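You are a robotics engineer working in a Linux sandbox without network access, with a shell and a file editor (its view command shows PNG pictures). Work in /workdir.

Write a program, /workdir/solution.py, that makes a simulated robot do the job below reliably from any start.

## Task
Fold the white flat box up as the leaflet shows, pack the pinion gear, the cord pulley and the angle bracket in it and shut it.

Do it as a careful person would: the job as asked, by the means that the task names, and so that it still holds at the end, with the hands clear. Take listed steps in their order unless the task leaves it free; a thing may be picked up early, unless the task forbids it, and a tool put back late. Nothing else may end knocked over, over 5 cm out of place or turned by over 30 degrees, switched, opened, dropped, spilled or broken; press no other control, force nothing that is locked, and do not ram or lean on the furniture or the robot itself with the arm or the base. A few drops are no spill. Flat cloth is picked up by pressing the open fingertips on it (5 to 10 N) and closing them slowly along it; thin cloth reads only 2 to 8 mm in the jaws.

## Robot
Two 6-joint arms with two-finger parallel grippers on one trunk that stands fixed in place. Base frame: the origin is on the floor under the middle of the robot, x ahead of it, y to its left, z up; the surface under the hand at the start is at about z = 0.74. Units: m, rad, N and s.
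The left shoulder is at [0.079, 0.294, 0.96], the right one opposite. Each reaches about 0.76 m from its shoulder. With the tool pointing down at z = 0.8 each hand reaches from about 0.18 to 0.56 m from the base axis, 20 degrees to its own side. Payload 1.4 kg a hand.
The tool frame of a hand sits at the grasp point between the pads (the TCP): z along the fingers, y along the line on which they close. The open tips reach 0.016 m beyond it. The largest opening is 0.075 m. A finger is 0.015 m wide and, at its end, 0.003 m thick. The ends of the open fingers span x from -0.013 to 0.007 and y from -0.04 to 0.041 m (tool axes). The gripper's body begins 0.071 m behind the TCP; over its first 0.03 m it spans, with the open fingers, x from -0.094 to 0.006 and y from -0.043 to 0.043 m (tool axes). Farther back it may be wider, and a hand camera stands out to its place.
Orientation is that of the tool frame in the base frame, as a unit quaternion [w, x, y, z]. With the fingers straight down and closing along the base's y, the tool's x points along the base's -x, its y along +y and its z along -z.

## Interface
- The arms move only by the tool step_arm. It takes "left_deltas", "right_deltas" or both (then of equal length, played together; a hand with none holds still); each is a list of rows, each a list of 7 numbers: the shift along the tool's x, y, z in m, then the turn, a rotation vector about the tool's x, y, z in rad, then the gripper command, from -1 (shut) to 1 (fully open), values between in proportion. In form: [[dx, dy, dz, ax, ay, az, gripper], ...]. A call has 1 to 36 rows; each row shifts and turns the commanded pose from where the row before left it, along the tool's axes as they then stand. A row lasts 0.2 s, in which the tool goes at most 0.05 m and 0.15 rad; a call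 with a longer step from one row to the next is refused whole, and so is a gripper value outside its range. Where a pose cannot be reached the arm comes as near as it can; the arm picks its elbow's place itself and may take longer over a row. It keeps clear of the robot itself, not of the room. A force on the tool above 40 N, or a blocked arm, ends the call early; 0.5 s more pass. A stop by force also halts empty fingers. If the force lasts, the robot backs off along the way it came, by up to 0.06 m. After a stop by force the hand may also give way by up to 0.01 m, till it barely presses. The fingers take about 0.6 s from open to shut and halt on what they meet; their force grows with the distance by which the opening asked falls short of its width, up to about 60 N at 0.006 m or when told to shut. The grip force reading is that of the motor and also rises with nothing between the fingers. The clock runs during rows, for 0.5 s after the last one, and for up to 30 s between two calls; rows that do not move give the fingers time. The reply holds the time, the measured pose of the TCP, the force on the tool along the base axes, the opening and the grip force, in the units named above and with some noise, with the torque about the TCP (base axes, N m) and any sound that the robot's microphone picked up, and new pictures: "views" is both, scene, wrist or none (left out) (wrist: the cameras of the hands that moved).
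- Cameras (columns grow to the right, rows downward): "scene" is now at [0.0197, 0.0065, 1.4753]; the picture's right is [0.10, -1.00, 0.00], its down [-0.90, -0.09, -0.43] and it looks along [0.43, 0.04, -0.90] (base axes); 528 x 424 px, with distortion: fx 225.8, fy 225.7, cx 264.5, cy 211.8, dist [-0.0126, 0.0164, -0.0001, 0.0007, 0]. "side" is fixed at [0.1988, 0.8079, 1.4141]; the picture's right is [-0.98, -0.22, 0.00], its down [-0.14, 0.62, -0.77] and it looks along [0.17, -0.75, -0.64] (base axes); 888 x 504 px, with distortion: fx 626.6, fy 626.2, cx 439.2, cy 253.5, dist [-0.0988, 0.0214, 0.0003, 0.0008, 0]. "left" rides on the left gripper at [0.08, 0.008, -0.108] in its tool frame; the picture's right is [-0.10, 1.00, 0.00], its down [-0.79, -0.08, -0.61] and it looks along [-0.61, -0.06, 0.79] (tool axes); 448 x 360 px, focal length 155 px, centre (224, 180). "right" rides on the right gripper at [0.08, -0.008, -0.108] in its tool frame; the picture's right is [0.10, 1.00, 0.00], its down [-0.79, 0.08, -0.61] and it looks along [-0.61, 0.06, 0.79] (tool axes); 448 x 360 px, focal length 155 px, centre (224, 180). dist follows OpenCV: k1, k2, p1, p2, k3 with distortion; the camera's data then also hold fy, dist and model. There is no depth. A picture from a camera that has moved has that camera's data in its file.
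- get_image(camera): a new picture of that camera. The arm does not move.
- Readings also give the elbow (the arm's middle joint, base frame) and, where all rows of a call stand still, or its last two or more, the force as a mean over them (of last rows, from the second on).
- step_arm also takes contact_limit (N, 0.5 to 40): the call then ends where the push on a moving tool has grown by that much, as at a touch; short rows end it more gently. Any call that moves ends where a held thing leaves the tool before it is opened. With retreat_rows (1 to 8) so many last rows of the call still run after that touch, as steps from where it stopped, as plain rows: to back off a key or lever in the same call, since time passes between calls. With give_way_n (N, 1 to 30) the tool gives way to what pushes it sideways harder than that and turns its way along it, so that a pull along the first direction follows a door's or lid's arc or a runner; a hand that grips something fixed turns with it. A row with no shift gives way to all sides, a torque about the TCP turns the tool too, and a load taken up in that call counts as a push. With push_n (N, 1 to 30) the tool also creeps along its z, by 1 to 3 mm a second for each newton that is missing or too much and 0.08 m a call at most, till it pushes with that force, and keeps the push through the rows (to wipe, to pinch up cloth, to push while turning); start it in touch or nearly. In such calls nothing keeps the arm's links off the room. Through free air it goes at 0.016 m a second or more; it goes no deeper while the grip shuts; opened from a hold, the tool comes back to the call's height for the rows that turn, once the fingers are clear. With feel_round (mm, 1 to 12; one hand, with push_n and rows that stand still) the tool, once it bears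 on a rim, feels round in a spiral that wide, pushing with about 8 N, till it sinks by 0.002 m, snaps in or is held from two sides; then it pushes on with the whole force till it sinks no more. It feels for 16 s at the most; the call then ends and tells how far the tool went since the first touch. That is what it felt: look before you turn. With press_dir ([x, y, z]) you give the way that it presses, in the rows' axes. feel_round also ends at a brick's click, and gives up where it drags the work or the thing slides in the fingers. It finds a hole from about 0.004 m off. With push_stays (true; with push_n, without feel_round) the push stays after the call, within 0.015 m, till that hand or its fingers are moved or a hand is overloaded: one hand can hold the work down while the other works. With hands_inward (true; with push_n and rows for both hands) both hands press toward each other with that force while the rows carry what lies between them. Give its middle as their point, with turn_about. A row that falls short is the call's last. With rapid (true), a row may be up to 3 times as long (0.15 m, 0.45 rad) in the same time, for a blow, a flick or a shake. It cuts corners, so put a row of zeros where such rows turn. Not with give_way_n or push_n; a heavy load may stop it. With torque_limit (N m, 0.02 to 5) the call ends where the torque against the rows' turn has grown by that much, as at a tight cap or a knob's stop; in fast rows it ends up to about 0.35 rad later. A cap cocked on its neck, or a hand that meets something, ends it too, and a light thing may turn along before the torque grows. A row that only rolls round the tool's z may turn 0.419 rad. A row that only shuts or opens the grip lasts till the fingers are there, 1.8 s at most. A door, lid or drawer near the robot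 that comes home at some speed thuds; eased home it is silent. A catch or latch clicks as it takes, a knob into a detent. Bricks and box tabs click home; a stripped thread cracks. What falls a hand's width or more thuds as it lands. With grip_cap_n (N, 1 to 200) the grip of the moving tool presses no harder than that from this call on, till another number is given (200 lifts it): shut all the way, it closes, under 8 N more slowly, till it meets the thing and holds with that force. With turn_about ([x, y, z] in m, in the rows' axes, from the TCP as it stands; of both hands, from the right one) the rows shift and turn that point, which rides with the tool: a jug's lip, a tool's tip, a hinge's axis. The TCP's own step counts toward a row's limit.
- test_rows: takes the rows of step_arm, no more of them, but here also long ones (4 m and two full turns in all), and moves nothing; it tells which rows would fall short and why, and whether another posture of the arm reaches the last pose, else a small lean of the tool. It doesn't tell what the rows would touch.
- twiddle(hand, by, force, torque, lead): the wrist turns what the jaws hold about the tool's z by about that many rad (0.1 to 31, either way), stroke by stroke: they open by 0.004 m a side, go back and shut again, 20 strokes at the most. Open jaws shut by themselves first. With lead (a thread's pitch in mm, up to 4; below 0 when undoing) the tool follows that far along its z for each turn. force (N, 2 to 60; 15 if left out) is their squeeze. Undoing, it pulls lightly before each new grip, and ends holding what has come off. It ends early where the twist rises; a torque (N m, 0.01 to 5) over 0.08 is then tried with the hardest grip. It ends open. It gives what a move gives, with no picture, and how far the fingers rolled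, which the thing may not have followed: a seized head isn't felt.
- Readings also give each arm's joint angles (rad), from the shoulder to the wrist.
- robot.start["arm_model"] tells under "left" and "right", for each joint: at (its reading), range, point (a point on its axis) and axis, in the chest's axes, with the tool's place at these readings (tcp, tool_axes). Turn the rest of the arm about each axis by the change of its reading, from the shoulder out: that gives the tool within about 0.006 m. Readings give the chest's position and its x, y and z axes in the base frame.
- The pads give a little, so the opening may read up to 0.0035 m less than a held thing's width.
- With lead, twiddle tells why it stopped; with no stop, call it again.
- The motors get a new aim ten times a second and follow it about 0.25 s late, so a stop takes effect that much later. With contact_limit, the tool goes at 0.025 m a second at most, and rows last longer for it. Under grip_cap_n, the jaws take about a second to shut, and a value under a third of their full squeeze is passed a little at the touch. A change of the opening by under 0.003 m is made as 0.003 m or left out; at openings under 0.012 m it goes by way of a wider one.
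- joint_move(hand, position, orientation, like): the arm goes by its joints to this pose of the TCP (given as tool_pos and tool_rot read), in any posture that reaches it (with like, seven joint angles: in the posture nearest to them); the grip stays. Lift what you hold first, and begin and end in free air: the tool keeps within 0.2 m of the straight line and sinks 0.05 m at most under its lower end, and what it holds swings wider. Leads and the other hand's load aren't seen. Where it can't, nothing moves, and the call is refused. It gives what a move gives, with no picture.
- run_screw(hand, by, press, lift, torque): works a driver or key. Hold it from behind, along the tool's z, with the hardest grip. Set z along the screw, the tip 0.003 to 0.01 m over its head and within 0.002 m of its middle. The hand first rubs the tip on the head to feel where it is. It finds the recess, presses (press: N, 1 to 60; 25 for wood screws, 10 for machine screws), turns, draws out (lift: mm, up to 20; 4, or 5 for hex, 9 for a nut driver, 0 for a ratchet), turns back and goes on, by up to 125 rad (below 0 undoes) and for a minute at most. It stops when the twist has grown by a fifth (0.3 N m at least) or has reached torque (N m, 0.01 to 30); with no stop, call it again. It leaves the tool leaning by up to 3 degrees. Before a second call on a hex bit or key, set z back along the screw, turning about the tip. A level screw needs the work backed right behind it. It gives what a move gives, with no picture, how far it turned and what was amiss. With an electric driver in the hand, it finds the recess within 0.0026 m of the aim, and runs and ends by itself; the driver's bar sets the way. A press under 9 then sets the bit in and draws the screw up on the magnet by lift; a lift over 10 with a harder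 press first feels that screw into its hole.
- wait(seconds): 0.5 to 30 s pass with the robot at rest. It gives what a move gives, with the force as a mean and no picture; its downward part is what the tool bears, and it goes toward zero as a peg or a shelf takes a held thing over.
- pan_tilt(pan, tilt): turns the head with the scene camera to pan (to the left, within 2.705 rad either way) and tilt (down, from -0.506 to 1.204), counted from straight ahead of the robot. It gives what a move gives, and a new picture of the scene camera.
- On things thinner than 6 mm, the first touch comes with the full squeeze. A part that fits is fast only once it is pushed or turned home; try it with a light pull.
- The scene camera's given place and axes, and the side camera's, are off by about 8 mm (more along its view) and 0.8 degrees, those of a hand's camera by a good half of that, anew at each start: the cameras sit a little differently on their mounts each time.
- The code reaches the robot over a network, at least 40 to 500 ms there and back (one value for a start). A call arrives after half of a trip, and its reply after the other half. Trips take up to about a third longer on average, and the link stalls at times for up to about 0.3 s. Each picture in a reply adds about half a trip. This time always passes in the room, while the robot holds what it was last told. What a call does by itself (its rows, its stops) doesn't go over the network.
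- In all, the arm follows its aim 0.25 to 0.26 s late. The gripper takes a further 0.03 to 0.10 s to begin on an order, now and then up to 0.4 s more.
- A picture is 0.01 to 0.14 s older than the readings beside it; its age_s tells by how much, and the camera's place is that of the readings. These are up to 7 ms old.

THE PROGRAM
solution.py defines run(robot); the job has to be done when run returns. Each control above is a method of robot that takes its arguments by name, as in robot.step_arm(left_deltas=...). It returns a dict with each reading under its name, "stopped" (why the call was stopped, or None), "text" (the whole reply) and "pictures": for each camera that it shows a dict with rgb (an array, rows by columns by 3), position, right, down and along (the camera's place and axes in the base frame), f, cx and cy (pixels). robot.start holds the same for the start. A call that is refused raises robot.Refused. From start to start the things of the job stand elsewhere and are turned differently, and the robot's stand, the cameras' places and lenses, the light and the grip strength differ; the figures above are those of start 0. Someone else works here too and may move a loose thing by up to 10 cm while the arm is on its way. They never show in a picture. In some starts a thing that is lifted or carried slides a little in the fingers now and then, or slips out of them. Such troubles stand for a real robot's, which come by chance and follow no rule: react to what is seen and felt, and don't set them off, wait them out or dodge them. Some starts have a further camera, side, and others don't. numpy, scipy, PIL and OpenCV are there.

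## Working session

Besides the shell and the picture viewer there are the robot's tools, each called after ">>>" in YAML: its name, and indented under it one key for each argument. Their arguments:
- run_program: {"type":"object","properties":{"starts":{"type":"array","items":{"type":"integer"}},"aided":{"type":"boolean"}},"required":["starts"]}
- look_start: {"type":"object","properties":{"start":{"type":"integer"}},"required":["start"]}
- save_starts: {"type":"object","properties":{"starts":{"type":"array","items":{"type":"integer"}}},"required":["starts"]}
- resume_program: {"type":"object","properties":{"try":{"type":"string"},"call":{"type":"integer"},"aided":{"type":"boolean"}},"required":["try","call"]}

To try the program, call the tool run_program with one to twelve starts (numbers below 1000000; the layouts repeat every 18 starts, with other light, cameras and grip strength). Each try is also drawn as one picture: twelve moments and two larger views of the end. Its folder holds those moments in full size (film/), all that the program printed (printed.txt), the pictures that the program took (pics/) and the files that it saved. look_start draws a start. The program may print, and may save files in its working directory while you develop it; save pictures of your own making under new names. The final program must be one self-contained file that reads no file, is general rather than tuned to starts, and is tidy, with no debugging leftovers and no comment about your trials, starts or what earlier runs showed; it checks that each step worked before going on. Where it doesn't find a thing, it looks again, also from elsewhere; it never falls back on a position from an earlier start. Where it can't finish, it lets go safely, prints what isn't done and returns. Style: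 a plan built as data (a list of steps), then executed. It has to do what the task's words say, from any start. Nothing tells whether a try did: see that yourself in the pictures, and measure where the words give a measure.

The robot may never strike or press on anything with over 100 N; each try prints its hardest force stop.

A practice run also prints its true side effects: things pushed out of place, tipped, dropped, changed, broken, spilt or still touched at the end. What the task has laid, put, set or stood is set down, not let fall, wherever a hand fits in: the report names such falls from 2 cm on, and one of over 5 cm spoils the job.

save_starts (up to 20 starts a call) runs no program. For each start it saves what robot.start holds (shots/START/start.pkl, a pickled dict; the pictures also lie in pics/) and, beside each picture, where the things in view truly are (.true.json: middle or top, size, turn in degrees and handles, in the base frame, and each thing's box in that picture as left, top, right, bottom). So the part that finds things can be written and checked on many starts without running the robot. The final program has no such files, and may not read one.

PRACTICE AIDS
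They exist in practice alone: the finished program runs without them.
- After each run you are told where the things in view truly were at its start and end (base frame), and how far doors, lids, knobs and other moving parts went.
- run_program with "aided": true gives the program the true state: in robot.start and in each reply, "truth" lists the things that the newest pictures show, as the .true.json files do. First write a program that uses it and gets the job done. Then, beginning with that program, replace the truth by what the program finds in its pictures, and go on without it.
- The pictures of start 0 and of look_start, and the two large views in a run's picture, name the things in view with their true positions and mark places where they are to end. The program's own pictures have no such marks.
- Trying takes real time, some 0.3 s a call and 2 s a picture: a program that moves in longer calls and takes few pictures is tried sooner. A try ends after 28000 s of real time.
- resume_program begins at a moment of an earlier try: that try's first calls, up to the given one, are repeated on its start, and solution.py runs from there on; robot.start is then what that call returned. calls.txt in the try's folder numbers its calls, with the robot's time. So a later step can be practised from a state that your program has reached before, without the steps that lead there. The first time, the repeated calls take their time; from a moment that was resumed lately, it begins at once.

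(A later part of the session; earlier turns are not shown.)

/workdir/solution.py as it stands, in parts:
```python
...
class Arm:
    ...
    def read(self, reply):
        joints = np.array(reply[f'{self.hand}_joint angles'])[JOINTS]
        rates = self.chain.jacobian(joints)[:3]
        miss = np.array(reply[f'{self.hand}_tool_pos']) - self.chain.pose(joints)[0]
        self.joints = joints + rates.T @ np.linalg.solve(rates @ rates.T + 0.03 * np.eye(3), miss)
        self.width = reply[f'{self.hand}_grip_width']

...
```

```bash
cd /workdir && ls && cat build.sh && wc -l src/*
```

```text
build.sh
dev
mk.sh
pics
runs
shots
solution.py
src
start0
tmp
# sh build.sh            -> final program;  sh build.sh dev ['python lines'] -> with the add-on
cd /workdir; cat src/[a-j]_*.py > solution.py
if [ "$1" = dev ]; then cat src/z_dev.py >> solution.py; echo "$2" >> solution.py; fi
   135 src/a_geo.py
   128 src/b_box.py
   371 src/c_arm.py
   396 src/d_eye.py
    79 src/e_parts.py
   231 src/f_job.py
   204 src/g_parts.py
   313 src/h_tray.py
   254 src/i_lid.py
    94 src/j_plan.py
    95 src/z_dev.py
  2300 total
```

```bash
cd /workdir && (timeout 550 python3 tmp/dry.py all 24 0 2>&1 | tail -40)
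```

```text
   near box left 6 stand_side:1587
   near box right 11 stand_front:1765
   pinion gear: left face 0 pitch 0 w39 -> 0.318 -0.024 face 0
   cord pulley: right face 0 pitch 0 w37 -> 0.356 0.008 face 0
   angle bracket: right face 47 pitch 0 w28 -> 0.400 -0.030 face 0
   near box left 10 fold_flap:1958
10 ok 631
   pinion gear: left face -15 pitch 0 w39 -> 0.320 0.360 face 0
   cord pulley: right face 0 pitch 0 w37 -> 0.320 -0.360 face 0
   angle bracket: right face -14 pitch 12 w28 -> 0.420 -0.360 face 0
   near box right 6 stand_side:1587
   near box left 6 stand_side:1587
   near box right 11 stand_front:1765
   pinion gear: left face 0 pitch 0 w39 -> 0.318 -0.024 face 0
   cord pulley: right face 0 pitch 0 w37 -> 0.356 0.008 face 0
   angle bracket: right face 0 pitch 0 w28 -> 0.400 -0.030 face 0
   near box left 10 fold_flap:1958
12 ok 622
   pinion gear: left face -15 pitch 0 w39 -> 0.320 0.360 face 0
   cord pulley: right face 75 pitch 0 w37 -> 0.320 -0.360 face 0
   angle bracket: right face 9 pitch 0 w28 -> 0.420 -0.360 face 0
   near box right 6 stand_side:1587
   near box left 6 stand_side:1587
   near box right 11 stand_front:1765
   pinion gear: left face 0 pitch 0 w39 -> 0.318 -0.024 face 0
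   cord pulley: right face 0 pitch 0 w37 -> 0.356 0.008 face 0
   angle bracket: right face 0 pitch 0 w28 -> 0.400 -0.030 face 0
   near box left 10 fold_flap:1958
14 ok 623
   pinion gear: left face 0 pitch 0 w39 -> 0.320 0.360 face 0
   cord pulley: right face 15 pitch 0 w37 -> 0.320 -0.360 face 0
   angle bracket: right face 66 pitch 0 w28 -> 0.420 -0.360 face 0
   near box right 6 stand_side:1587
   near box left 6 stand_side:1587
   near box right 11 stand_front:1765
   pinion gear: left face 0 pitch 0 w39 -> 0.318 -0.024 face 0
   cord pulley: right face 0 pitch 0 w37 -> 0.356 0.008 face 0
   angle bracket: right face 0 pitch 0 w28 -> 0.400 -0.030 face 0
   near box left 10 fold_flap:1958
16 ok 622
```

```bash
cd /workdir
rm -rf tmp/src_075; cp -r src tmp/src_075; sh build.sh dev 'TRIES=3' && python3 -c "import ast;ast.parse(open('solution.py').read())" && cat src/z_dev.py
```

```text
# ================================================================ development add-on
import sys, pickle, glob, os, time, traceback
np.set_printoptions(precision=1, suppress=True, linewidth=250)
class D: n = 0; T = {}; shown = {}; clock = 0; job = None; f = None
def log(*a):
    D.f = D.f or open('log.txt', 'w'); D.f.write(' '.join(map(str, a)) + '\n'); D.f.flush()
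def short(n): return ''.join(w[0] for w in n.split())
def ints(v): return '[' + ' '.join(str(int(round(x))) for x in v) + ']'
_call = Rig.call
def call(s, control, **k):
    r = _call(s, control, **k); D.n += 1; D.clock = r.get('clock', D.clock)
    for t in r.get('truth') or []:
        if 'centre' in t: D.T[t['name'].replace('white flat box ', '')] = dict(t, at=D.n)
    extra = [l for l in r['text'].split('\n') if l and not l.startswith(('clock', 'left_', 'right_', 'chest', 'head', 'left joints', 'right joints', 'truth', 'stops so'))]
    if extra and control != 'get_image': log('   !!', D.n, [e[:150] for e in extra])
    return r
Rig.call = call
def force(a):
    J = a.chain.jacobian(a.joints, a.aim.spot)[:3]; w = 1 / (STIFFNESS * FRICTION)
    return np.linalg.lstsq(J.T * w[:, None], w * STIFFNESS * (a.sent - a.joints), rcond=None)[0]
def truths():
    out = []
    for n, t in D.T.items():
        v = (f"{short(n)}={t['now']:.0f}" if n in HINGES else f"box{ints(np.array(t['centre'][:2]) * 1e3)}{t['yaw']:.0f}" + (f" t{t['tilt']}" if t['tilt'] else '') if n == 'white flat box'
             else f"{n.split()[1]}{ints(np.array(t['centre']) * 1e3)}" if n in PARTS else None)
        key = np.array([t['now']] if n in HINGES else [*np.array(t['centre']) * 1e3, t.get('yaw', 0) * (n not in PARTS)])
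        if v and abs(key - D.shown.get(n, 0)).max() >= 1.5: out.append(v); D.shown[n] = key
    return ' '.join(out)
def caller():
    f = sys._getframe(2)
    while f.f_code.co_name in ('work', 'move', 'look', 'glance', 'both'): f = f.f_back
    return f.f_code.co_name
_move = Rig.move
def move(s, ways, *a, **k):
    _move(s, ways, *a, **k); who = caller()
    if who in SPY and D.T: s.call('get_image', camera=SPY[who] or next(iter(ways)))
    B = box_frame(s.eye.pose)[1]
    if who not in ('away', 'calibrate'):
        log(f'{D.n:3d} {who}', *[f"{h[0]}{ints(s.in_box(a.true_place()))}" + (f"F{ints(force(a) @ B)}" if a.aim.force.any() or abs(force(a)).max() > 4.5 else '') + f"w{a.width * 1e3:.1f}"
                                 for h, a in s.arms.items() if h in ways], truths())
Rig.move = move
def frozen(job):
    return dict(casts=dict(job.eye.casts), state=job.eye.state.copy(), doubt=job.eye.doubt.copy(), parts={n: tuple(p) for n, p in job.parts.items()}, clasped=job.clasped, clicks=job.clicks,
                picked=job.picked and dict(job.picked.__dict__), n=D.n, T=dict(D.T), clock=D.clock,
                arms={h: copy.deepcopy({**a.__dict__, 'chain': a.chain.__dict__, 'aim': a.aim.__dict__}) for h, a in job.arms.items()})
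def thawed(robot, d):
    job = Job.__new__(Job); job.robot = robot; job.arms = {}; job.clicks = d['clicks']; job.clasped = d['clasped']
    job.parts = {n: Sighting(*p) for n, p in d['parts'].items()}; job.picked = d['picked'] and Grasp(**d['picked'])
    for h, x in d['arms'].items():
        a = job.arms[h] = Arm.__new__(Arm); a.__dict__ = dict(x); a.chain = Chain.__new__(Chain); a.chain.__dict__ = x['chain']; a.aim = Aim(**x['aim'])
    job.eye = Tracker.__new__(Tracker); job.eye.rig = job; job.eye.casts = dict(d.get('casts', {})); job.eye.state, job.eye.doubt = d['state'], d['doubt']; D.n, D.T, D.clock = d['n'], d['T'], d['clock']
    return job
_follow = Tracker.follow
def follow(s, name, view, picture, needed=0.55):
    who = caller(); before = frozen(s.rig); unsure = [h for h in HINGES if s.spread(h) > 9]; p0 = s.pose; t0 = time.process_time()
    ok = _follow(s, name, view, picture, needed)
    if who == 'locate' and not ok: return ok
    pickle.dump(dict(before, cam=name, picture={k: v for k, v in picture.items() if k != 'rgb'}), open(f'{D.n:03d}.look', 'wb'))
    b = D.T.get('white flat box'); miss = ints((s.pose - [*b['centre'][:2], b['yaw']]) * [1e3, 1e3, 1]) if b else ints(s.pose * [1e3, 1e3, 1])
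    hs = [f"{short(h)}~{s.angle(h):.0f}/{s.spread(h):.0f}" + (f"({D.T[h]['now']:.0f})" if h in D.T else '') for h in HINGES
          if h in unsure or (h in D.T and D.T[h]['at'] == D.n and abs(D.T[h]['now'] - s.angle(h)) > 5)]
    log(f'{D.n:3d}   see {name[0]} {"ok" if ok else "NO"} {s.agreement[0]:.0f}/{s.agreement[1]:.0f} d{ints((s.pose - p0) * [1e3, 1e3, 1])} e{miss}', *hs, truths())
    return ok
Tracker.follow = follow
_feel = Tracker.feel
def feel(s, hand, height):
    log('      dz', hand[0], round((TABLE + height - s.rig.arms[hand].true_place()[2]) * 1e3, 1)); return _feel(s, hand, height)
Tracker.feel = feel
_find = find_part
def find_part(name, view):
    seen = _find(name, view); t = D.T.get(name)
    if seen or sys._getframe(1).f_code.co_name != 'survey':
        log('      part', name.split()[1], seen and f"{ints([seen.x * 1e3, seen.y * 1e3, seen.yaw])} m{seen.match:.2f}", t and ints([t['centre'][0] * 1e3, t['centre'][1] * 1e3, t['yaw']]))
    return seen
_attempt = attempt
def attempt(job, step):
    i = [s.text for s in PLAN].index(step.text); pickle.dump(dict(frozen(job), step=i), open(f'm{i:02d}.state', 'wb')); log(f'== {i} {step.text} (call {D.n}, {D.clock:.0f} s)')
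    return _attempt(job, step)
_print = print
def print(*a): _print(f'[{D.n}]', *a); log('##', *a)
def run(robot):
    first = 0
    if robot.start['clock'] > 1:
        def far(d): return abs(d['clock'] - robot.start['clock']) * .01 + sum(norm(d['arms'][h]['joints'] - np.array(robot.start[f'{h}_joint angles'])[JOINTS]) for h in HANDS)
        d, fn = min(((pickle.load(open(fn, 'rb')), fn) for fn in glob.glob('/workdir/runs/*/m[0-9][0-9].state')), key=lambda x: (round(far(x[0]), 4), x[1], -x[0]['step']))
        job, first = thawed(robot, d), d['step']; log('resumed', fn, round(far(d), 3))
    else:
        job = Job(robot)
    execute(job, PLAN[first:STOP])
    if STOP: pickle.dump(dict(frozen(job), step=STOP), open(f'm{STOP:02d}.state', 'wb')); log(f'== {STOP} (call {D.n})')
    if D.T: job.call('get_image', camera='scene')
    D.shown = {}; log('end', f'{D.clock:.0f} s', truths())
SPY = {}; STOP = None
```

>>> run_program:
  starts: [36,38,39,44,46,48,49,42,43,45,47,52]
  aided: true

```text
start 36: the program ran to its end; ended at 685 s after 312 calls; force stops 0; side effects: none; picture: runs/077_start36/film.png
truly, at the start (base frame, m): white flat box middle [0.394, 0.121, 0.741], turned -105.0 degrees; pinion gear middle [0.246, 0.295, 0.751], turned 155.0 degrees; white flat box inside top [0.396, 0.121, 0.743], turned -105.0 degrees; cord pulley middle [0.327, -0.13, 0.75], turned 113.0 degrees; angle bracket middle [0.496, -0.062, 0.751], turned 154.0 degrees; white flat box left front ear middle [0.343, 0.244, 0.741], turned to 0.0 degrees (shut 90.0, open 0.0); white flat box front wall middle [0.316, 0.143, 0.741], turned to -0.0 degrees (shut 90.0, open 0.0); white flat box wall top middle [0.295, 0.148, 0.741], turned to -0.0 degrees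 (shut 90.0, open 0.0); white flat box left side middle [0.422, 0.223, 0.741], turned to 0.0 degrees (shut 90.0, open 0.0); white flat box inner wall middle [0.274, 0.154, 0.741], turned to 0.0 degrees (shut 90.0, open 0.0); white flat box right front ear middle [0.287, 0.042, 0.741], turned to 0.0 degrees (shut 90.0, open 0.0); white flat box left back ear middle [0.499, 0.201, 0.741], turned to 0.0 degrees (shut 90.0, open 0.0); white flat box back wall middle [0.472, 0.1, 0.741], turned to -0.0 degrees (shut 90.0, open 0.0); white flat box right side middle [0.366, 0.02, 0.741], turned to 0.0 degrees (shut 90.0, open 0.0); white flat box right back ear middle [0.444, -0.001, 0.741], turned to 0.0 degrees (shut 90.0, open 0.0); white flat box left lid wing middle [0.573, 0.171, 0.741], turned to 0.0 degrees (shut 90.0, open 0.0)
truly, at the end (base frame, m): white flat box middle [0.383, -0.028, 0.741], turned -1.0 degrees; pinion gear middle [0.333, -0.023, 0.754], turned 77.0 degrees; white flat box inside top [0.383, -0.026, 0.743], turned -1.0 degrees; cord pulley middle [0.377, 0.002, 0.753], turned 100.0 degrees; angle bracket middle [0.405, -0.036, 0.754], turned -180.0 degrees; white flat box wall top middle [0.382, -0.088, 0.779], turned to 86.2 degrees (shut 90.0, open 0.0); white flat box left front ear middle [0.318, -0.086, 0.76], turned to 89.5 degrees (shut 90.0, open 0.0); white flat box front wall middle [0.382, -0.091, 0.76], turned to 89.2 degrees (shut 90.0, open 0.0); white flat box inner wall middle [0.382, -0.084, 0.761], turned to 92.7 degrees (shut 90.0, open 0.0); white flat box lid flap middle [0.382, -0.079, 0.758], turned to 82.2 degrees (shut 90.0, open 0.0); white flat box right front ear middle [0.445, -0.089, 0.76], turned to 89.5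 degrees (shut 90.0, open 0.0); white flat box left back ear middle [0.319, 0.032, 0.76], turned to 89.8 degrees (shut 90.0, open 0.0); white flat box back wall middle [0.384, 0.036, 0.76], turned to 86.4 degrees (shut 90.0, open 0.0); white flat box left side middle [0.296, -0.027, 0.76], turned to 89.9 degrees (shut 90.0, open 0.0); white flat box left lid wing middle [0.301, -0.021, 0.762], turned to 91.0 degrees (shut 90.0, open 0.0); white flat box lid middle [0.383, -0.021, 0.775], turned to 96.9 degrees (shut 90.0, open 0.0)
truly, parts that move: white flat box left front ear turns from 90 (shut) to 0 (open) degrees: 0 at the start, -21.2 to 148.7 on the way, 89.5 at the end; white flat box front wall turns from 90 (shut) to 0 (open) degrees: -0 at the start, -0 to 90.7 on the way, 89.2 at the end; white flat box wall top turns from 90 (shut) to 0 (open) degrees: -0 at the start, -0 to 98.6 on the way, 86.2 at the end; white flat box left side turns from 90 (shut) to 0 (open) degrees: 0 at the start, 0 to 143.4 on the way, 89.9 at the end; white flat box inner wall turns from 90 (shut) to 0 (open) degrees: 0 at the start, 0 to 109.7 on the way, 92.7 at the end; white flat box right front ear turns from 90 (shut) to 0 (open) degrees: 0 at the start, -27.6 to 148.9 on the way, 89.5 at the end; white flat box left back ear turns from 90 (shut) to 0 (open) degrees: 0 at the start, -21.2 to 144 on the way, 89.8 at the end; white flat box back wall turns from 90 (shut) to 0 (open) degrees: -0 at the start, -4.8 to 90.8 on the way, 86.4 at the end
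[311] The box is folded, packed and shut.

start 38: the program ran to its end; ended at 754 s after 332 calls; force stops 1, the hardest at 40 N; side effects: none; picture: runs/077_start38/film.png
truly, at the start (base frame, m): white flat box middle [0.371, 0.045, 0.741], turned -41.0 degrees; pinion gear middle [0.508, 0.324, 0.751], turned 176.0 degrees; white flat box inside top [0.373, 0.046, 0.743], turned -41.0 degrees; cord pulley middle [0.529, -0.225, 0.75], turned -82.0 degrees; angle bracket middle [0.493, -0.141, 0.751], turned -15.0 degrees; white flat box left side middle [0.292, 0.113, 0.741], turned to 0.0 degrees (shut 90.0, open 0.0); white flat box left back ear middle [0.345, 0.174, 0.741], turned to 0.0 degrees (shut 90.0, open 0.0); white flat box left front ear middle [0.239, 0.051, 0.741], turned to -0.0 degrees (shut 90.0, open 0.0); white flat box back wall middle [0.424, 0.106, 0.741], turned to -0.0 degrees (shut 90.0, open 0.0); white flat box left lid wing middle [0.403, 0.228, 0.741], turned to 0.0 degrees (shut 90.0, open 0.0); white flat box front wall middle [0.318, -0.017, 0.741], turned to -0.0 degrees (shut 90.0, open 0.0); white flat box lid middle [0.474, 0.164, 0.741], turned to -0.0 degrees (shut 90.0, open 0.0); white flat box wall top middle [0.304, -0.033, 0.741], turned to -0.0 degrees (shut 90.0, open 0.0); white flat box inner wall middle [0.29, -0.05, 0.741], turned to 0.0 degrees (shut 90.0, open 0.0); white flat box right side middle [0.451, -0.024, 0.741], turned to 0.0 degrees (shut 90.0, open 0.0); white flat box right back ear middle [0.503, 0.037, 0.741], turned to 0.0 degrees (shut 90.0, open 0.0)
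truly, at the end (base frame, m): white flat box middle [0.381, -0.028, 0.741], turned 0.0 degrees; pinion gear middle [0.331, -0.028, 0.754], turned -179.0 degrees; white flat box inside top [0.381, -0.026, 0.743], turned 0.0 degrees; cord pulley middle [0.368, 0.003, 0.753], turned -81.0 degrees; angle bracket middle [0.415, -0.036, 0.754], turned 0.0 degrees; white flat box wall top middle [0.382, -0.087, 0.779], turned to 83.8 degrees (shut 90.0, open 0.0); white flat box left front ear middle [0.318, -0.088, 0.76], turned to 89.4 degrees (shut 90.0, open 0.0); white flat box front wall middle [0.382, -0.091, 0.76], turned to 89.2 degrees (shut 90.0, open 0.0); white flat box inner wall middle [0.382, -0.084, 0.761], turned to 95.1 degrees (shut 90.0, open 0.0); white flat box lid flap middle [0.382, -0.08, 0.758], turned to 85.5 degrees (shut 90.0, open 0.0); white flat box left back ear middle [0.316, 0.031, 0.76], turned to 89.4 degrees (shut 90.0, open 0.0); white flat box left side middle [0.295, -0.028, 0.76], turned to 89.5 degrees (shut 90.0, open 0.0); white flat box back wall middle [0.381, 0.035, 0.76], turned to 88.9 degrees (shut 90.0, open 0.0); white flat box left lid wing middle [0.3, -0.024, 0.762], turned to 90.8 degrees (shut 90.0, open 0.0); white flat box lid middle [0.381, -0.022, 0.775], turned to 94.4 degrees (shut 90.0, open 0.0); white flat box right back ear middle [0.446, 0.032, 0.76], turned to 89.4 degrees (shut 90.0, open 0.0)
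truly, parts that move: white flat box left side turns from 90 (shut) to 0 (open) degrees: 0 at the start, 0 to 143.1 on the way, 89.5 at the end; white flat box left back ear turns from 90 (shut) to 0 (open) degrees: 0 at the start, -20.4 to 141.6 on the way, 89.4 at the end; white flat box left front ear turns from 90 (shut) to 0 (open) degrees: -0 at the start, -20.4 to 148.5 on the way, 89.4 at the end; white flat box back wall turns from 90 (shut) to 0 (open) degrees: -0 at the start, -6 to 90.8 on the way, 88.9 at the end; white flat box left lid wing turns from 90 (shut) to 0 (open) degrees: 0 at the start, 0 to 152.2 on the way, 90.8 at the end; white flat box front wall turns from 90 (shut) to 0 (open) degrees: -0 at the start, -0 to 90.9 on the way, 89.2 at the end; white flat box lid turns from 90 (shut) to 0 (open) degrees: -0 at the start, -0.1 to 94.4 on the way, 94.4 at the end; white flat box wall top turns from 90 (shut) to 0 (open) degrees: -0 at the start, -0 to 98.4 on the way, 83.8 at the end
[21] Could not set the pinion gear aside: the pinion gear is no longer there
[331] The box is folded, packed and shut.

start 39: the program ran to its end; ended at 698 s after 308 calls; force stops 1, the hardest at 40 N; side effects: none; picture: runs/077_start39/film.png
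truly, at the start (base frame, m): white flat box middle [0.267, -0.029, 0.741], turned -87.0 degrees; pinion gear middle [0.227, 0.149, 0.751], turned 125.0 degrees; white flat box inside top [0.268, -0.028, 0.743], turned -87.0 degrees; cord pulley middle [0.456, -0.229, 0.75], turned 32.0 degrees; angle bracket middle [0.215, -0.227, 0.751], turned -165.0 degrees; white flat box left back ear middle [0.341, 0.081, 0.741], turned to 0.0 degrees (shut 90.0, open 0.0); white flat box left side middle [0.261, 0.076, 0.741], turned to 0.0 degrees (shut 90.0, open 0.0); white flat box left lid wing middle [0.421, 0.076, 0.741], turned to 0.0 degrees (shut 90.0, open 0.0); white flat box back wall middle [0.348, -0.024, 0.741], turned to -0.0 degrees (shut 90.0, open 0.0); white flat box lid middle [0.424, -0.02, 0.741], turned to -0.0 degrees (shut 90.0, open 0.0); white flat box left front ear middle [0.179, 0.072, 0.741], turned to 0.0 degrees (shut 90.0, open 0.0); white flat box right back ear middle [0.353, -0.129, 0.741], turned to 0.0 degrees (shut 90.0, open 0.0); white flat box right side middle [0.272, -0.134, 0.741], turned to 0.0 degrees (shut 90.0, open 0.0); white flat box front wall middle [0.185, -0.033, 0.741], turned to -0.0 degrees (shut 90.0, open 0.0); white flat box lid flap middle [0.495, -0.016, 0.741], turned to 0.0 degrees (shut 90.0, open 0.0); white flat box wall top middle [0.164, -0.034, 0.741], turned to -0.0 degrees (shut 90.0, open 0.0)
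truly, at the end (base frame, m): white flat box middle [0.379, -0.025, 0.741], turned 1.0 degrees; pinion gear middle [0.329, -0.026, 0.754], turned 139.0 degrees; white flat box inside top [0.379, -0.024, 0.743], turned 1.0 degrees; cord pulley middle [0.373, 0.005, 0.753], turned 34.0 degrees; angle bracket middle [0.4, -0.034, 0.754], turned -178.0 degrees; white flat box wall top middle [0.38, -0.085, 0.779], turned to 86.6 degrees (shut 90.0, open 0.0); white flat box left front ear middle [0.316, -0.086, 0.76], turned to 89.4 degrees (shut 90.0, open 0.0); white flat box front wall middle [0.38, -0.088, 0.76], turned to 89.2 degrees (shut 90.0, open 0.0); white flat box inner wall middle [0.38, -0.081, 0.761], turned to 92.2 degrees (shut 90.0, open 0.0); white flat box lid flap middle [0.38, -0.077, 0.758], turned to 83.2 degrees (shut 90.0, open 0.0); white flat box right front ear middle [0.444, -0.084, 0.76], turned to 89.4 degrees (shut 90.0, open 0.0); white flat box left back ear middle [0.313, 0.033, 0.76], turned to 89.2 degrees (shut 90.0, open 0.0); white flat box left side middle [0.293, -0.027, 0.76], turned to 89.7 degrees (shut 90.0, open 0.0); white flat box left lid wing middle [0.298, -0.021, 0.762], turned to 91.8 degrees (shut 90.0, open 0.0); white flat box back wall middle [0.378, 0.038, 0.76], turned to 87.1 degrees (shut 90.0, open 0.0); white flat box lid middle [0.379, -0.019, 0.775], turned to 96.1 degrees (shut 90.0, open 0.0)
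truly, parts that move: white flat box left back ear turns from 90 (shut) to 0 (open) degrees: 0 at the start, -28.1 to 146.4 on the way, 89.2 at the end; white flat box left side turns from 90 (shut) to 0 (open) degrees: 0 at the start, 0 to 146.4 on the way, 89.7 at the end; white flat box left lid wing turns from 90 (shut) to 0 (open) degrees: 0 at the start, 0 to 153.9 on the way, 91.8 at the end; white flat box back wall turns from 90 (shut) to 0 (open) degrees: -0 at the start, -4 to 90.8 on the way, 87.1 at the end; white flat box lid turns from 90 (shut) to 0 (open) degrees: -0 at the start, -0 to 96.1 on the way, 96.1 at the end; white flat box left front ear turns from 90 (shut) to 0 (open) degrees: 0 at the start, -28.2 to 148.4 on the way, 89.4 at the end; white flat box right back ear turns from 90 (shut) to 0 (open) degrees: 0 at the start, -25.3 to 139.8 on the way, 89.2 at the end; white flat box right side turns from 90 (shut) to 0 (open) degrees: 0 at the start, 0 to 144.9 on the way, 88.7 at the end
[307] The box is folded, packed and shut.

start 44: the program ran to its end; ended at 657 s after 299 calls; force stops 0; side effects: none; picture: runs/077_start44/film.png
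truly, at the start (base frame, m): white flat box middle [0.438, -0.009, 0.741], turned -114.0 degrees; pinion gear middle [0.284, 0.156, 0.751], turned -149.0 degrees; white flat box inside top [0.439, -0.01, 0.743], turned -114.0 degrees; cord pulley middle [0.433, -0.247, 0.75], turned 110.0 degrees; angle bracket middle [0.324, -0.347, 0.751], turned -70.0 degrees; white flat box inner wall middle [0.324, 0.042, 0.741], turned to 0.0 degrees (shut 90.0, open 0.0); white flat box wall top middle [0.343, 0.033, 0.741], turned to -0.0 degrees (shut 90.0, open 0.0); white flat box front wall middle [0.363, 0.024, 0.741], turned to -0.0 degrees (shut 90.0, open 0.0); white flat box right front ear middle [0.32, -0.071, 0.741], turned to 0.0 degrees (shut 90.0, open 0.0); white flat box right side middle [0.395, -0.105, 0.741], turned to 0.0 degrees (shut 90.0, open 0.0); white flat box left front ear middle [0.406, 0.12, 0.741], turned to 0.0 degrees (shut 90.0, open 0.0); white flat box right back ear middle [0.468, -0.138, 0.741], turned to 0.0 degrees (shut 90.0, open 0.0); white flat box left side middle [0.481, 0.087, 0.741], turned to 0.0 degrees (shut 90.0, open 0.0); white flat box right lid wing middle [0.544, -0.162, 0.741], turned to 0.0 degrees (shut 90.0, open 0.0); white flat box back wall middle [0.512, -0.043, 0.741], turned to -0.0 degrees (shut 90.0, open 0.0); white flat box left back ear middle [0.554, 0.053, 0.741], turned to 0.0 degrees (shut 90.0, open 0.0)
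truly, at the end (base frame, m): white flat box middle [0.38, -0.031, 0.741], turned -2.0 degrees; pinion gear middle [0.327, -0.025, 0.754], turned -106.0 degrees; white flat box inside top [0.38, -0.029, 0.743], turned -2.0 degrees; cord pulley middle [0.366, 0.002, 0.753], turned 111.0 degrees; angle bracket middle [0.419, -0.039, 0.754], turned -3.0 degrees; white flat box wall top middle [0.378, -0.09, 0.779], turned to 87.0 degrees (shut 90.0, open 0.0); white flat box left front ear middle [0.314, -0.088, 0.76], turned to 89.5 degrees (shut 90.0, open 0.0); white flat box front wall middle [0.377, -0.093, 0.76], turned to 89.2 degrees (shut 90.0, open 0.0); white flat box inner wall middle [0.378, -0.086, 0.761], turned to 91.8 degrees (shut 90.0, open 0.0); white flat box lid flap middle [0.378, -0.082, 0.758], turned to 82.1 degrees (shut 90.0, open 0.0); white flat box right front ear middle [0.441, -0.092, 0.76], turned to 89.5 degrees (shut 90.0, open 0.0); white flat box left back ear middle [0.317, 0.031, 0.76], turned to 89.4 degrees (shut 90.0, open 0.0); white flat box back wall middle [0.382, 0.033, 0.76], turned to 86.3 degrees (shut 90.0, open 0.0); white flat box left side middle [0.293, -0.028, 0.76], turned to 89.9 degrees (shut 90.0, open 0.0); white flat box left lid wing middle [0.298, -0.022, 0.762], turned to 90.5 degrees (shut 90.0, open 0.0); white flat box lid middle [0.38, -0.023, 0.775], turned to 96.9 degrees (shut 90.0, open 0.0)
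truly, parts that move: white flat box inner wall turns from 90 (shut) to 0 (open) degrees: 0 at the start, 0 to 109.9 on the way, 91.8 at the end; white flat box wall top turns from 90 (shut) to 0 (open) degrees: -0 at the start, -0 to 98.1 on the way, 87 at the end; white flat box front wall turns from 90 (shut) to 0 (open) degrees: -0 at the start, -0 to 90.7 on the way, 89.2 at the end; white flat box right front ear turns from 90 (shut) to 0 (open) degrees: 0 at the start, -27.9 to 149.3 on the way, 89.5 at the end; white flat box right side turns from 90 (shut) to 0 (open) degrees: 0 at the start, 0 to 145.8 on the way, 88.7 at the end; white flat box left front ear turns from 90 (shut) to 0 (open) degrees: 0 at the start, -23.4 to 148.4 on the way, 89.5 at the end; white flat box right back ear turns from 90 (shut) to 0 (open) degrees: 0 at the start, -27.8 to 144.3 on the way, 89.4 at the end; white flat box left side turns from 90 (shut) to 0 (open) degrees: 0 at the start, 0 to 144.2 on the way, 89.9 at the end
[298] The box is folded, packed and shut.

start 46: the program ran to its end; ended at 836 s after 344 calls; force stops 0; side effects: none; picture: runs/077_start46/film.png
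truly, at the start (base frame, m): white flat box middle [0.445, -0.141, 0.741], turned -3.0 degrees; pinion gear middle [0.307, 0.138, 0.751], turned 80.0 degrees; white flat box inside top [0.445, -0.14, 0.743], turned -3.0 degrees; cord pulley middle [0.304, -0.295, 0.75], turned 50.0 degrees; angle bracket middle [0.47, -0.345, 0.751], turned -133.0 degrees; white flat box left front ear middle [0.335, -0.217, 0.741], turned to 0.0 degrees (shut 90.0, open 0.0); white flat box left back ear middle [0.345, -0.055, 0.741], turned to 0.0 degrees (shut 90.0, open 0.0); white flat box left lid wing middle [0.359, 0.024, 0.741], turned to 0.0 degrees (shut 90.0, open 0.0); white flat box left side middle [0.34, -0.135, 0.741], turned to 0.0 degrees (shut 90.0, open 0.0); white flat box inner wall middle [0.437, -0.266, 0.741], turned to 0.0 degrees (shut 90.0, open 0.0); white flat box wall top middle [0.439, -0.244, 0.741], turned to -0.0 degrees (shut 90.0, open 0.0); white flat box front wall middle [0.44, -0.222, 0.741], turned to -0.0 degrees (shut 90.0, open 0.0); white flat box lid middle [0.454, 0.016, 0.741], turned to -0.0 degrees (shut 90.0, open 0.0); white flat box back wall middle [0.45, -0.06, 0.741], turned to -0.0 degrees (shut 90.0, open 0.0); white flat box lid flap middle [0.459, 0.087, 0.741], turned to 0.0 degrees (shut 90.0, open 0.0); white flat box right front ear middle [0.545, -0.229, 0.741], turned to 0.0 degrees (shut 90.0, open 0.0)
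truly, at the end (base frame, m): white flat box middle [0.374, -0.028, 0.741], turned -3.0 degrees; pinion gear middle [0.321, -0.024, 0.754], turned 93.0 degrees; white flat box inside top [0.374, -0.026, 0.743], turned -3.0 degrees; cord pulley middle [0.362, 0.003, 0.753], turned 51.0 degrees; angle bracket middle [0.394, -0.036, 0.754], turned 178.0 degrees; white flat box wall top middle [0.371, -0.087, 0.779], turned to 86.0 degrees (shut 90.0, open 0.0); white flat box left front ear middle [0.307, -0.084, 0.76], turned to 89.5 degrees (shut 90.0, open 0.0); white flat box front wall middle [0.371, -0.091, 0.76], turned to 89.2 degrees (shut 90.0, open 0.0); white flat box inner wall middle [0.371, -0.084, 0.761], turned to 92.9 degrees (shut 90.0, open 0.0); white flat box lid flap middle [0.371, -0.079, 0.758], turned to 82.4 degrees (shut 90.0, open 0.0); white flat box left back ear middle [0.311, 0.034, 0.76], turned to 89.7 degrees (shut 90.0, open 0.0); white flat box right front ear middle [0.435, -0.09, 0.76], turned to 89.5 degrees (shut 90.0, open 0.0); white flat box back wall middle [0.377, 0.036, 0.76], turned to 86.3 degrees (shut 90.0, open 0.0); white flat box left side middle [0.287, -0.024, 0.76], turned to 89.8 degrees (shut 90.0, open 0.0); white flat box left lid wing middle [0.292, -0.018, 0.762], turned to 89.5 degrees (shut 90.0, open 0.0); white flat box lid middle [0.374, -0.021, 0.775], turned to 96.7 degrees (shut 90.0, open 0.0)
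truly, parts that move: white flat box left front ear turns from 90 (shut) to 0 (open) degrees: 0 at the start, -23.7 to 148.5 on the way, 89.5 at the end; white flat box left back ear turns from 90 (shut) to 0 (open) degrees: 0 at the start, -23.7 to 146.1 on the way, 89.7 at the end; white flat box left lid wing turns from 90 (shut) to 0 (open) degrees: 0 at the start, 0 to 151 on the way, 89.5 at the end; white flat box left side turns from 90 (shut) to 0 (open) degrees: 0 at the start, 0 to 144.3 on the way, 89.8 at the end; white flat box inner wall turns from 90 (shut) to 0 (open) degrees: 0 at the start, 0 to 109.7 on the way, 92.9 at the end; white flat box wall top turns from 90 (shut) to 0 (open) degrees: -0 at the start, -0 to 98.2 on the way, 86 at the end; white flat box front wall turns from 90 (shut) to 0 (open) degrees: -0 at the start, -0.1 to 90.7 on the way, 89.2 at the end; white flat box lid turns from 90 (shut) to 0 (open) degrees: -0 at the start, -1.6 to 96.7 on the way, 96.7 at the end
[319] Could not shut the lid: the lid does not stay shut
[343] The box is folded, packed and shut.

start 48: the program ran to its end; ended at 647 s after 299 calls; force stops 0; side effects: none; picture: runs/077_start48/film.png
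truly, at the start (base frame, m): white flat box middle [0.276, -0.071, 0.741], turned -94.0 degrees; pinion gear middle [0.463, 0.112, 0.751], turned 81.0 degrees; white flat box inside top [0.278, -0.071, 0.743], turned -94.0 degrees; cord pulley middle [0.382, -0.277, 0.75], turned -163.0 degrees; angle bracket middle [0.238, -0.252, 0.751], turned 166.0 degrees; white flat box left side middle [0.283, 0.034, 0.741], turned to 0.0 degrees (shut 90.0, open 0.0); white flat box left front ear middle [0.202, 0.039, 0.741], turned to 0.0 degrees (shut 90.0, open 0.0); white flat box left back ear middle [0.364, 0.028, 0.741], turned to 0.0 degrees (shut 90.0, open 0.0); white flat box front wall middle [0.195, -0.065, 0.741], turned to -0.0 degrees (shut 90.0, open 0.0); white flat box back wall middle [0.357, -0.077, 0.741], turned to -0.0 degrees (shut 90.0, open 0.0); white flat box wall top middle [0.173, -0.064, 0.741], turned to -0.0 degrees (shut 90.0, open 0.0); white flat box inner wall middle [0.152, -0.062, 0.741], turned to -0.0 degrees (shut 90.0, open 0.0); white flat box left lid wing middle [0.442, 0.013, 0.741], turned to 0.0 degrees (shut 90.0, open 0.0); white flat box right side middle [0.269, -0.176, 0.741], turned to 0.0 degrees (shut 90.0, open 0.0); white flat box lid middle [0.433, -0.082, 0.741], turned to -0.0 degrees (shut 90.0, open 0.0); white flat box right front ear middle [0.187, -0.17, 0.741], turned to 0.0 degrees (shut 90.0, open 0.0)
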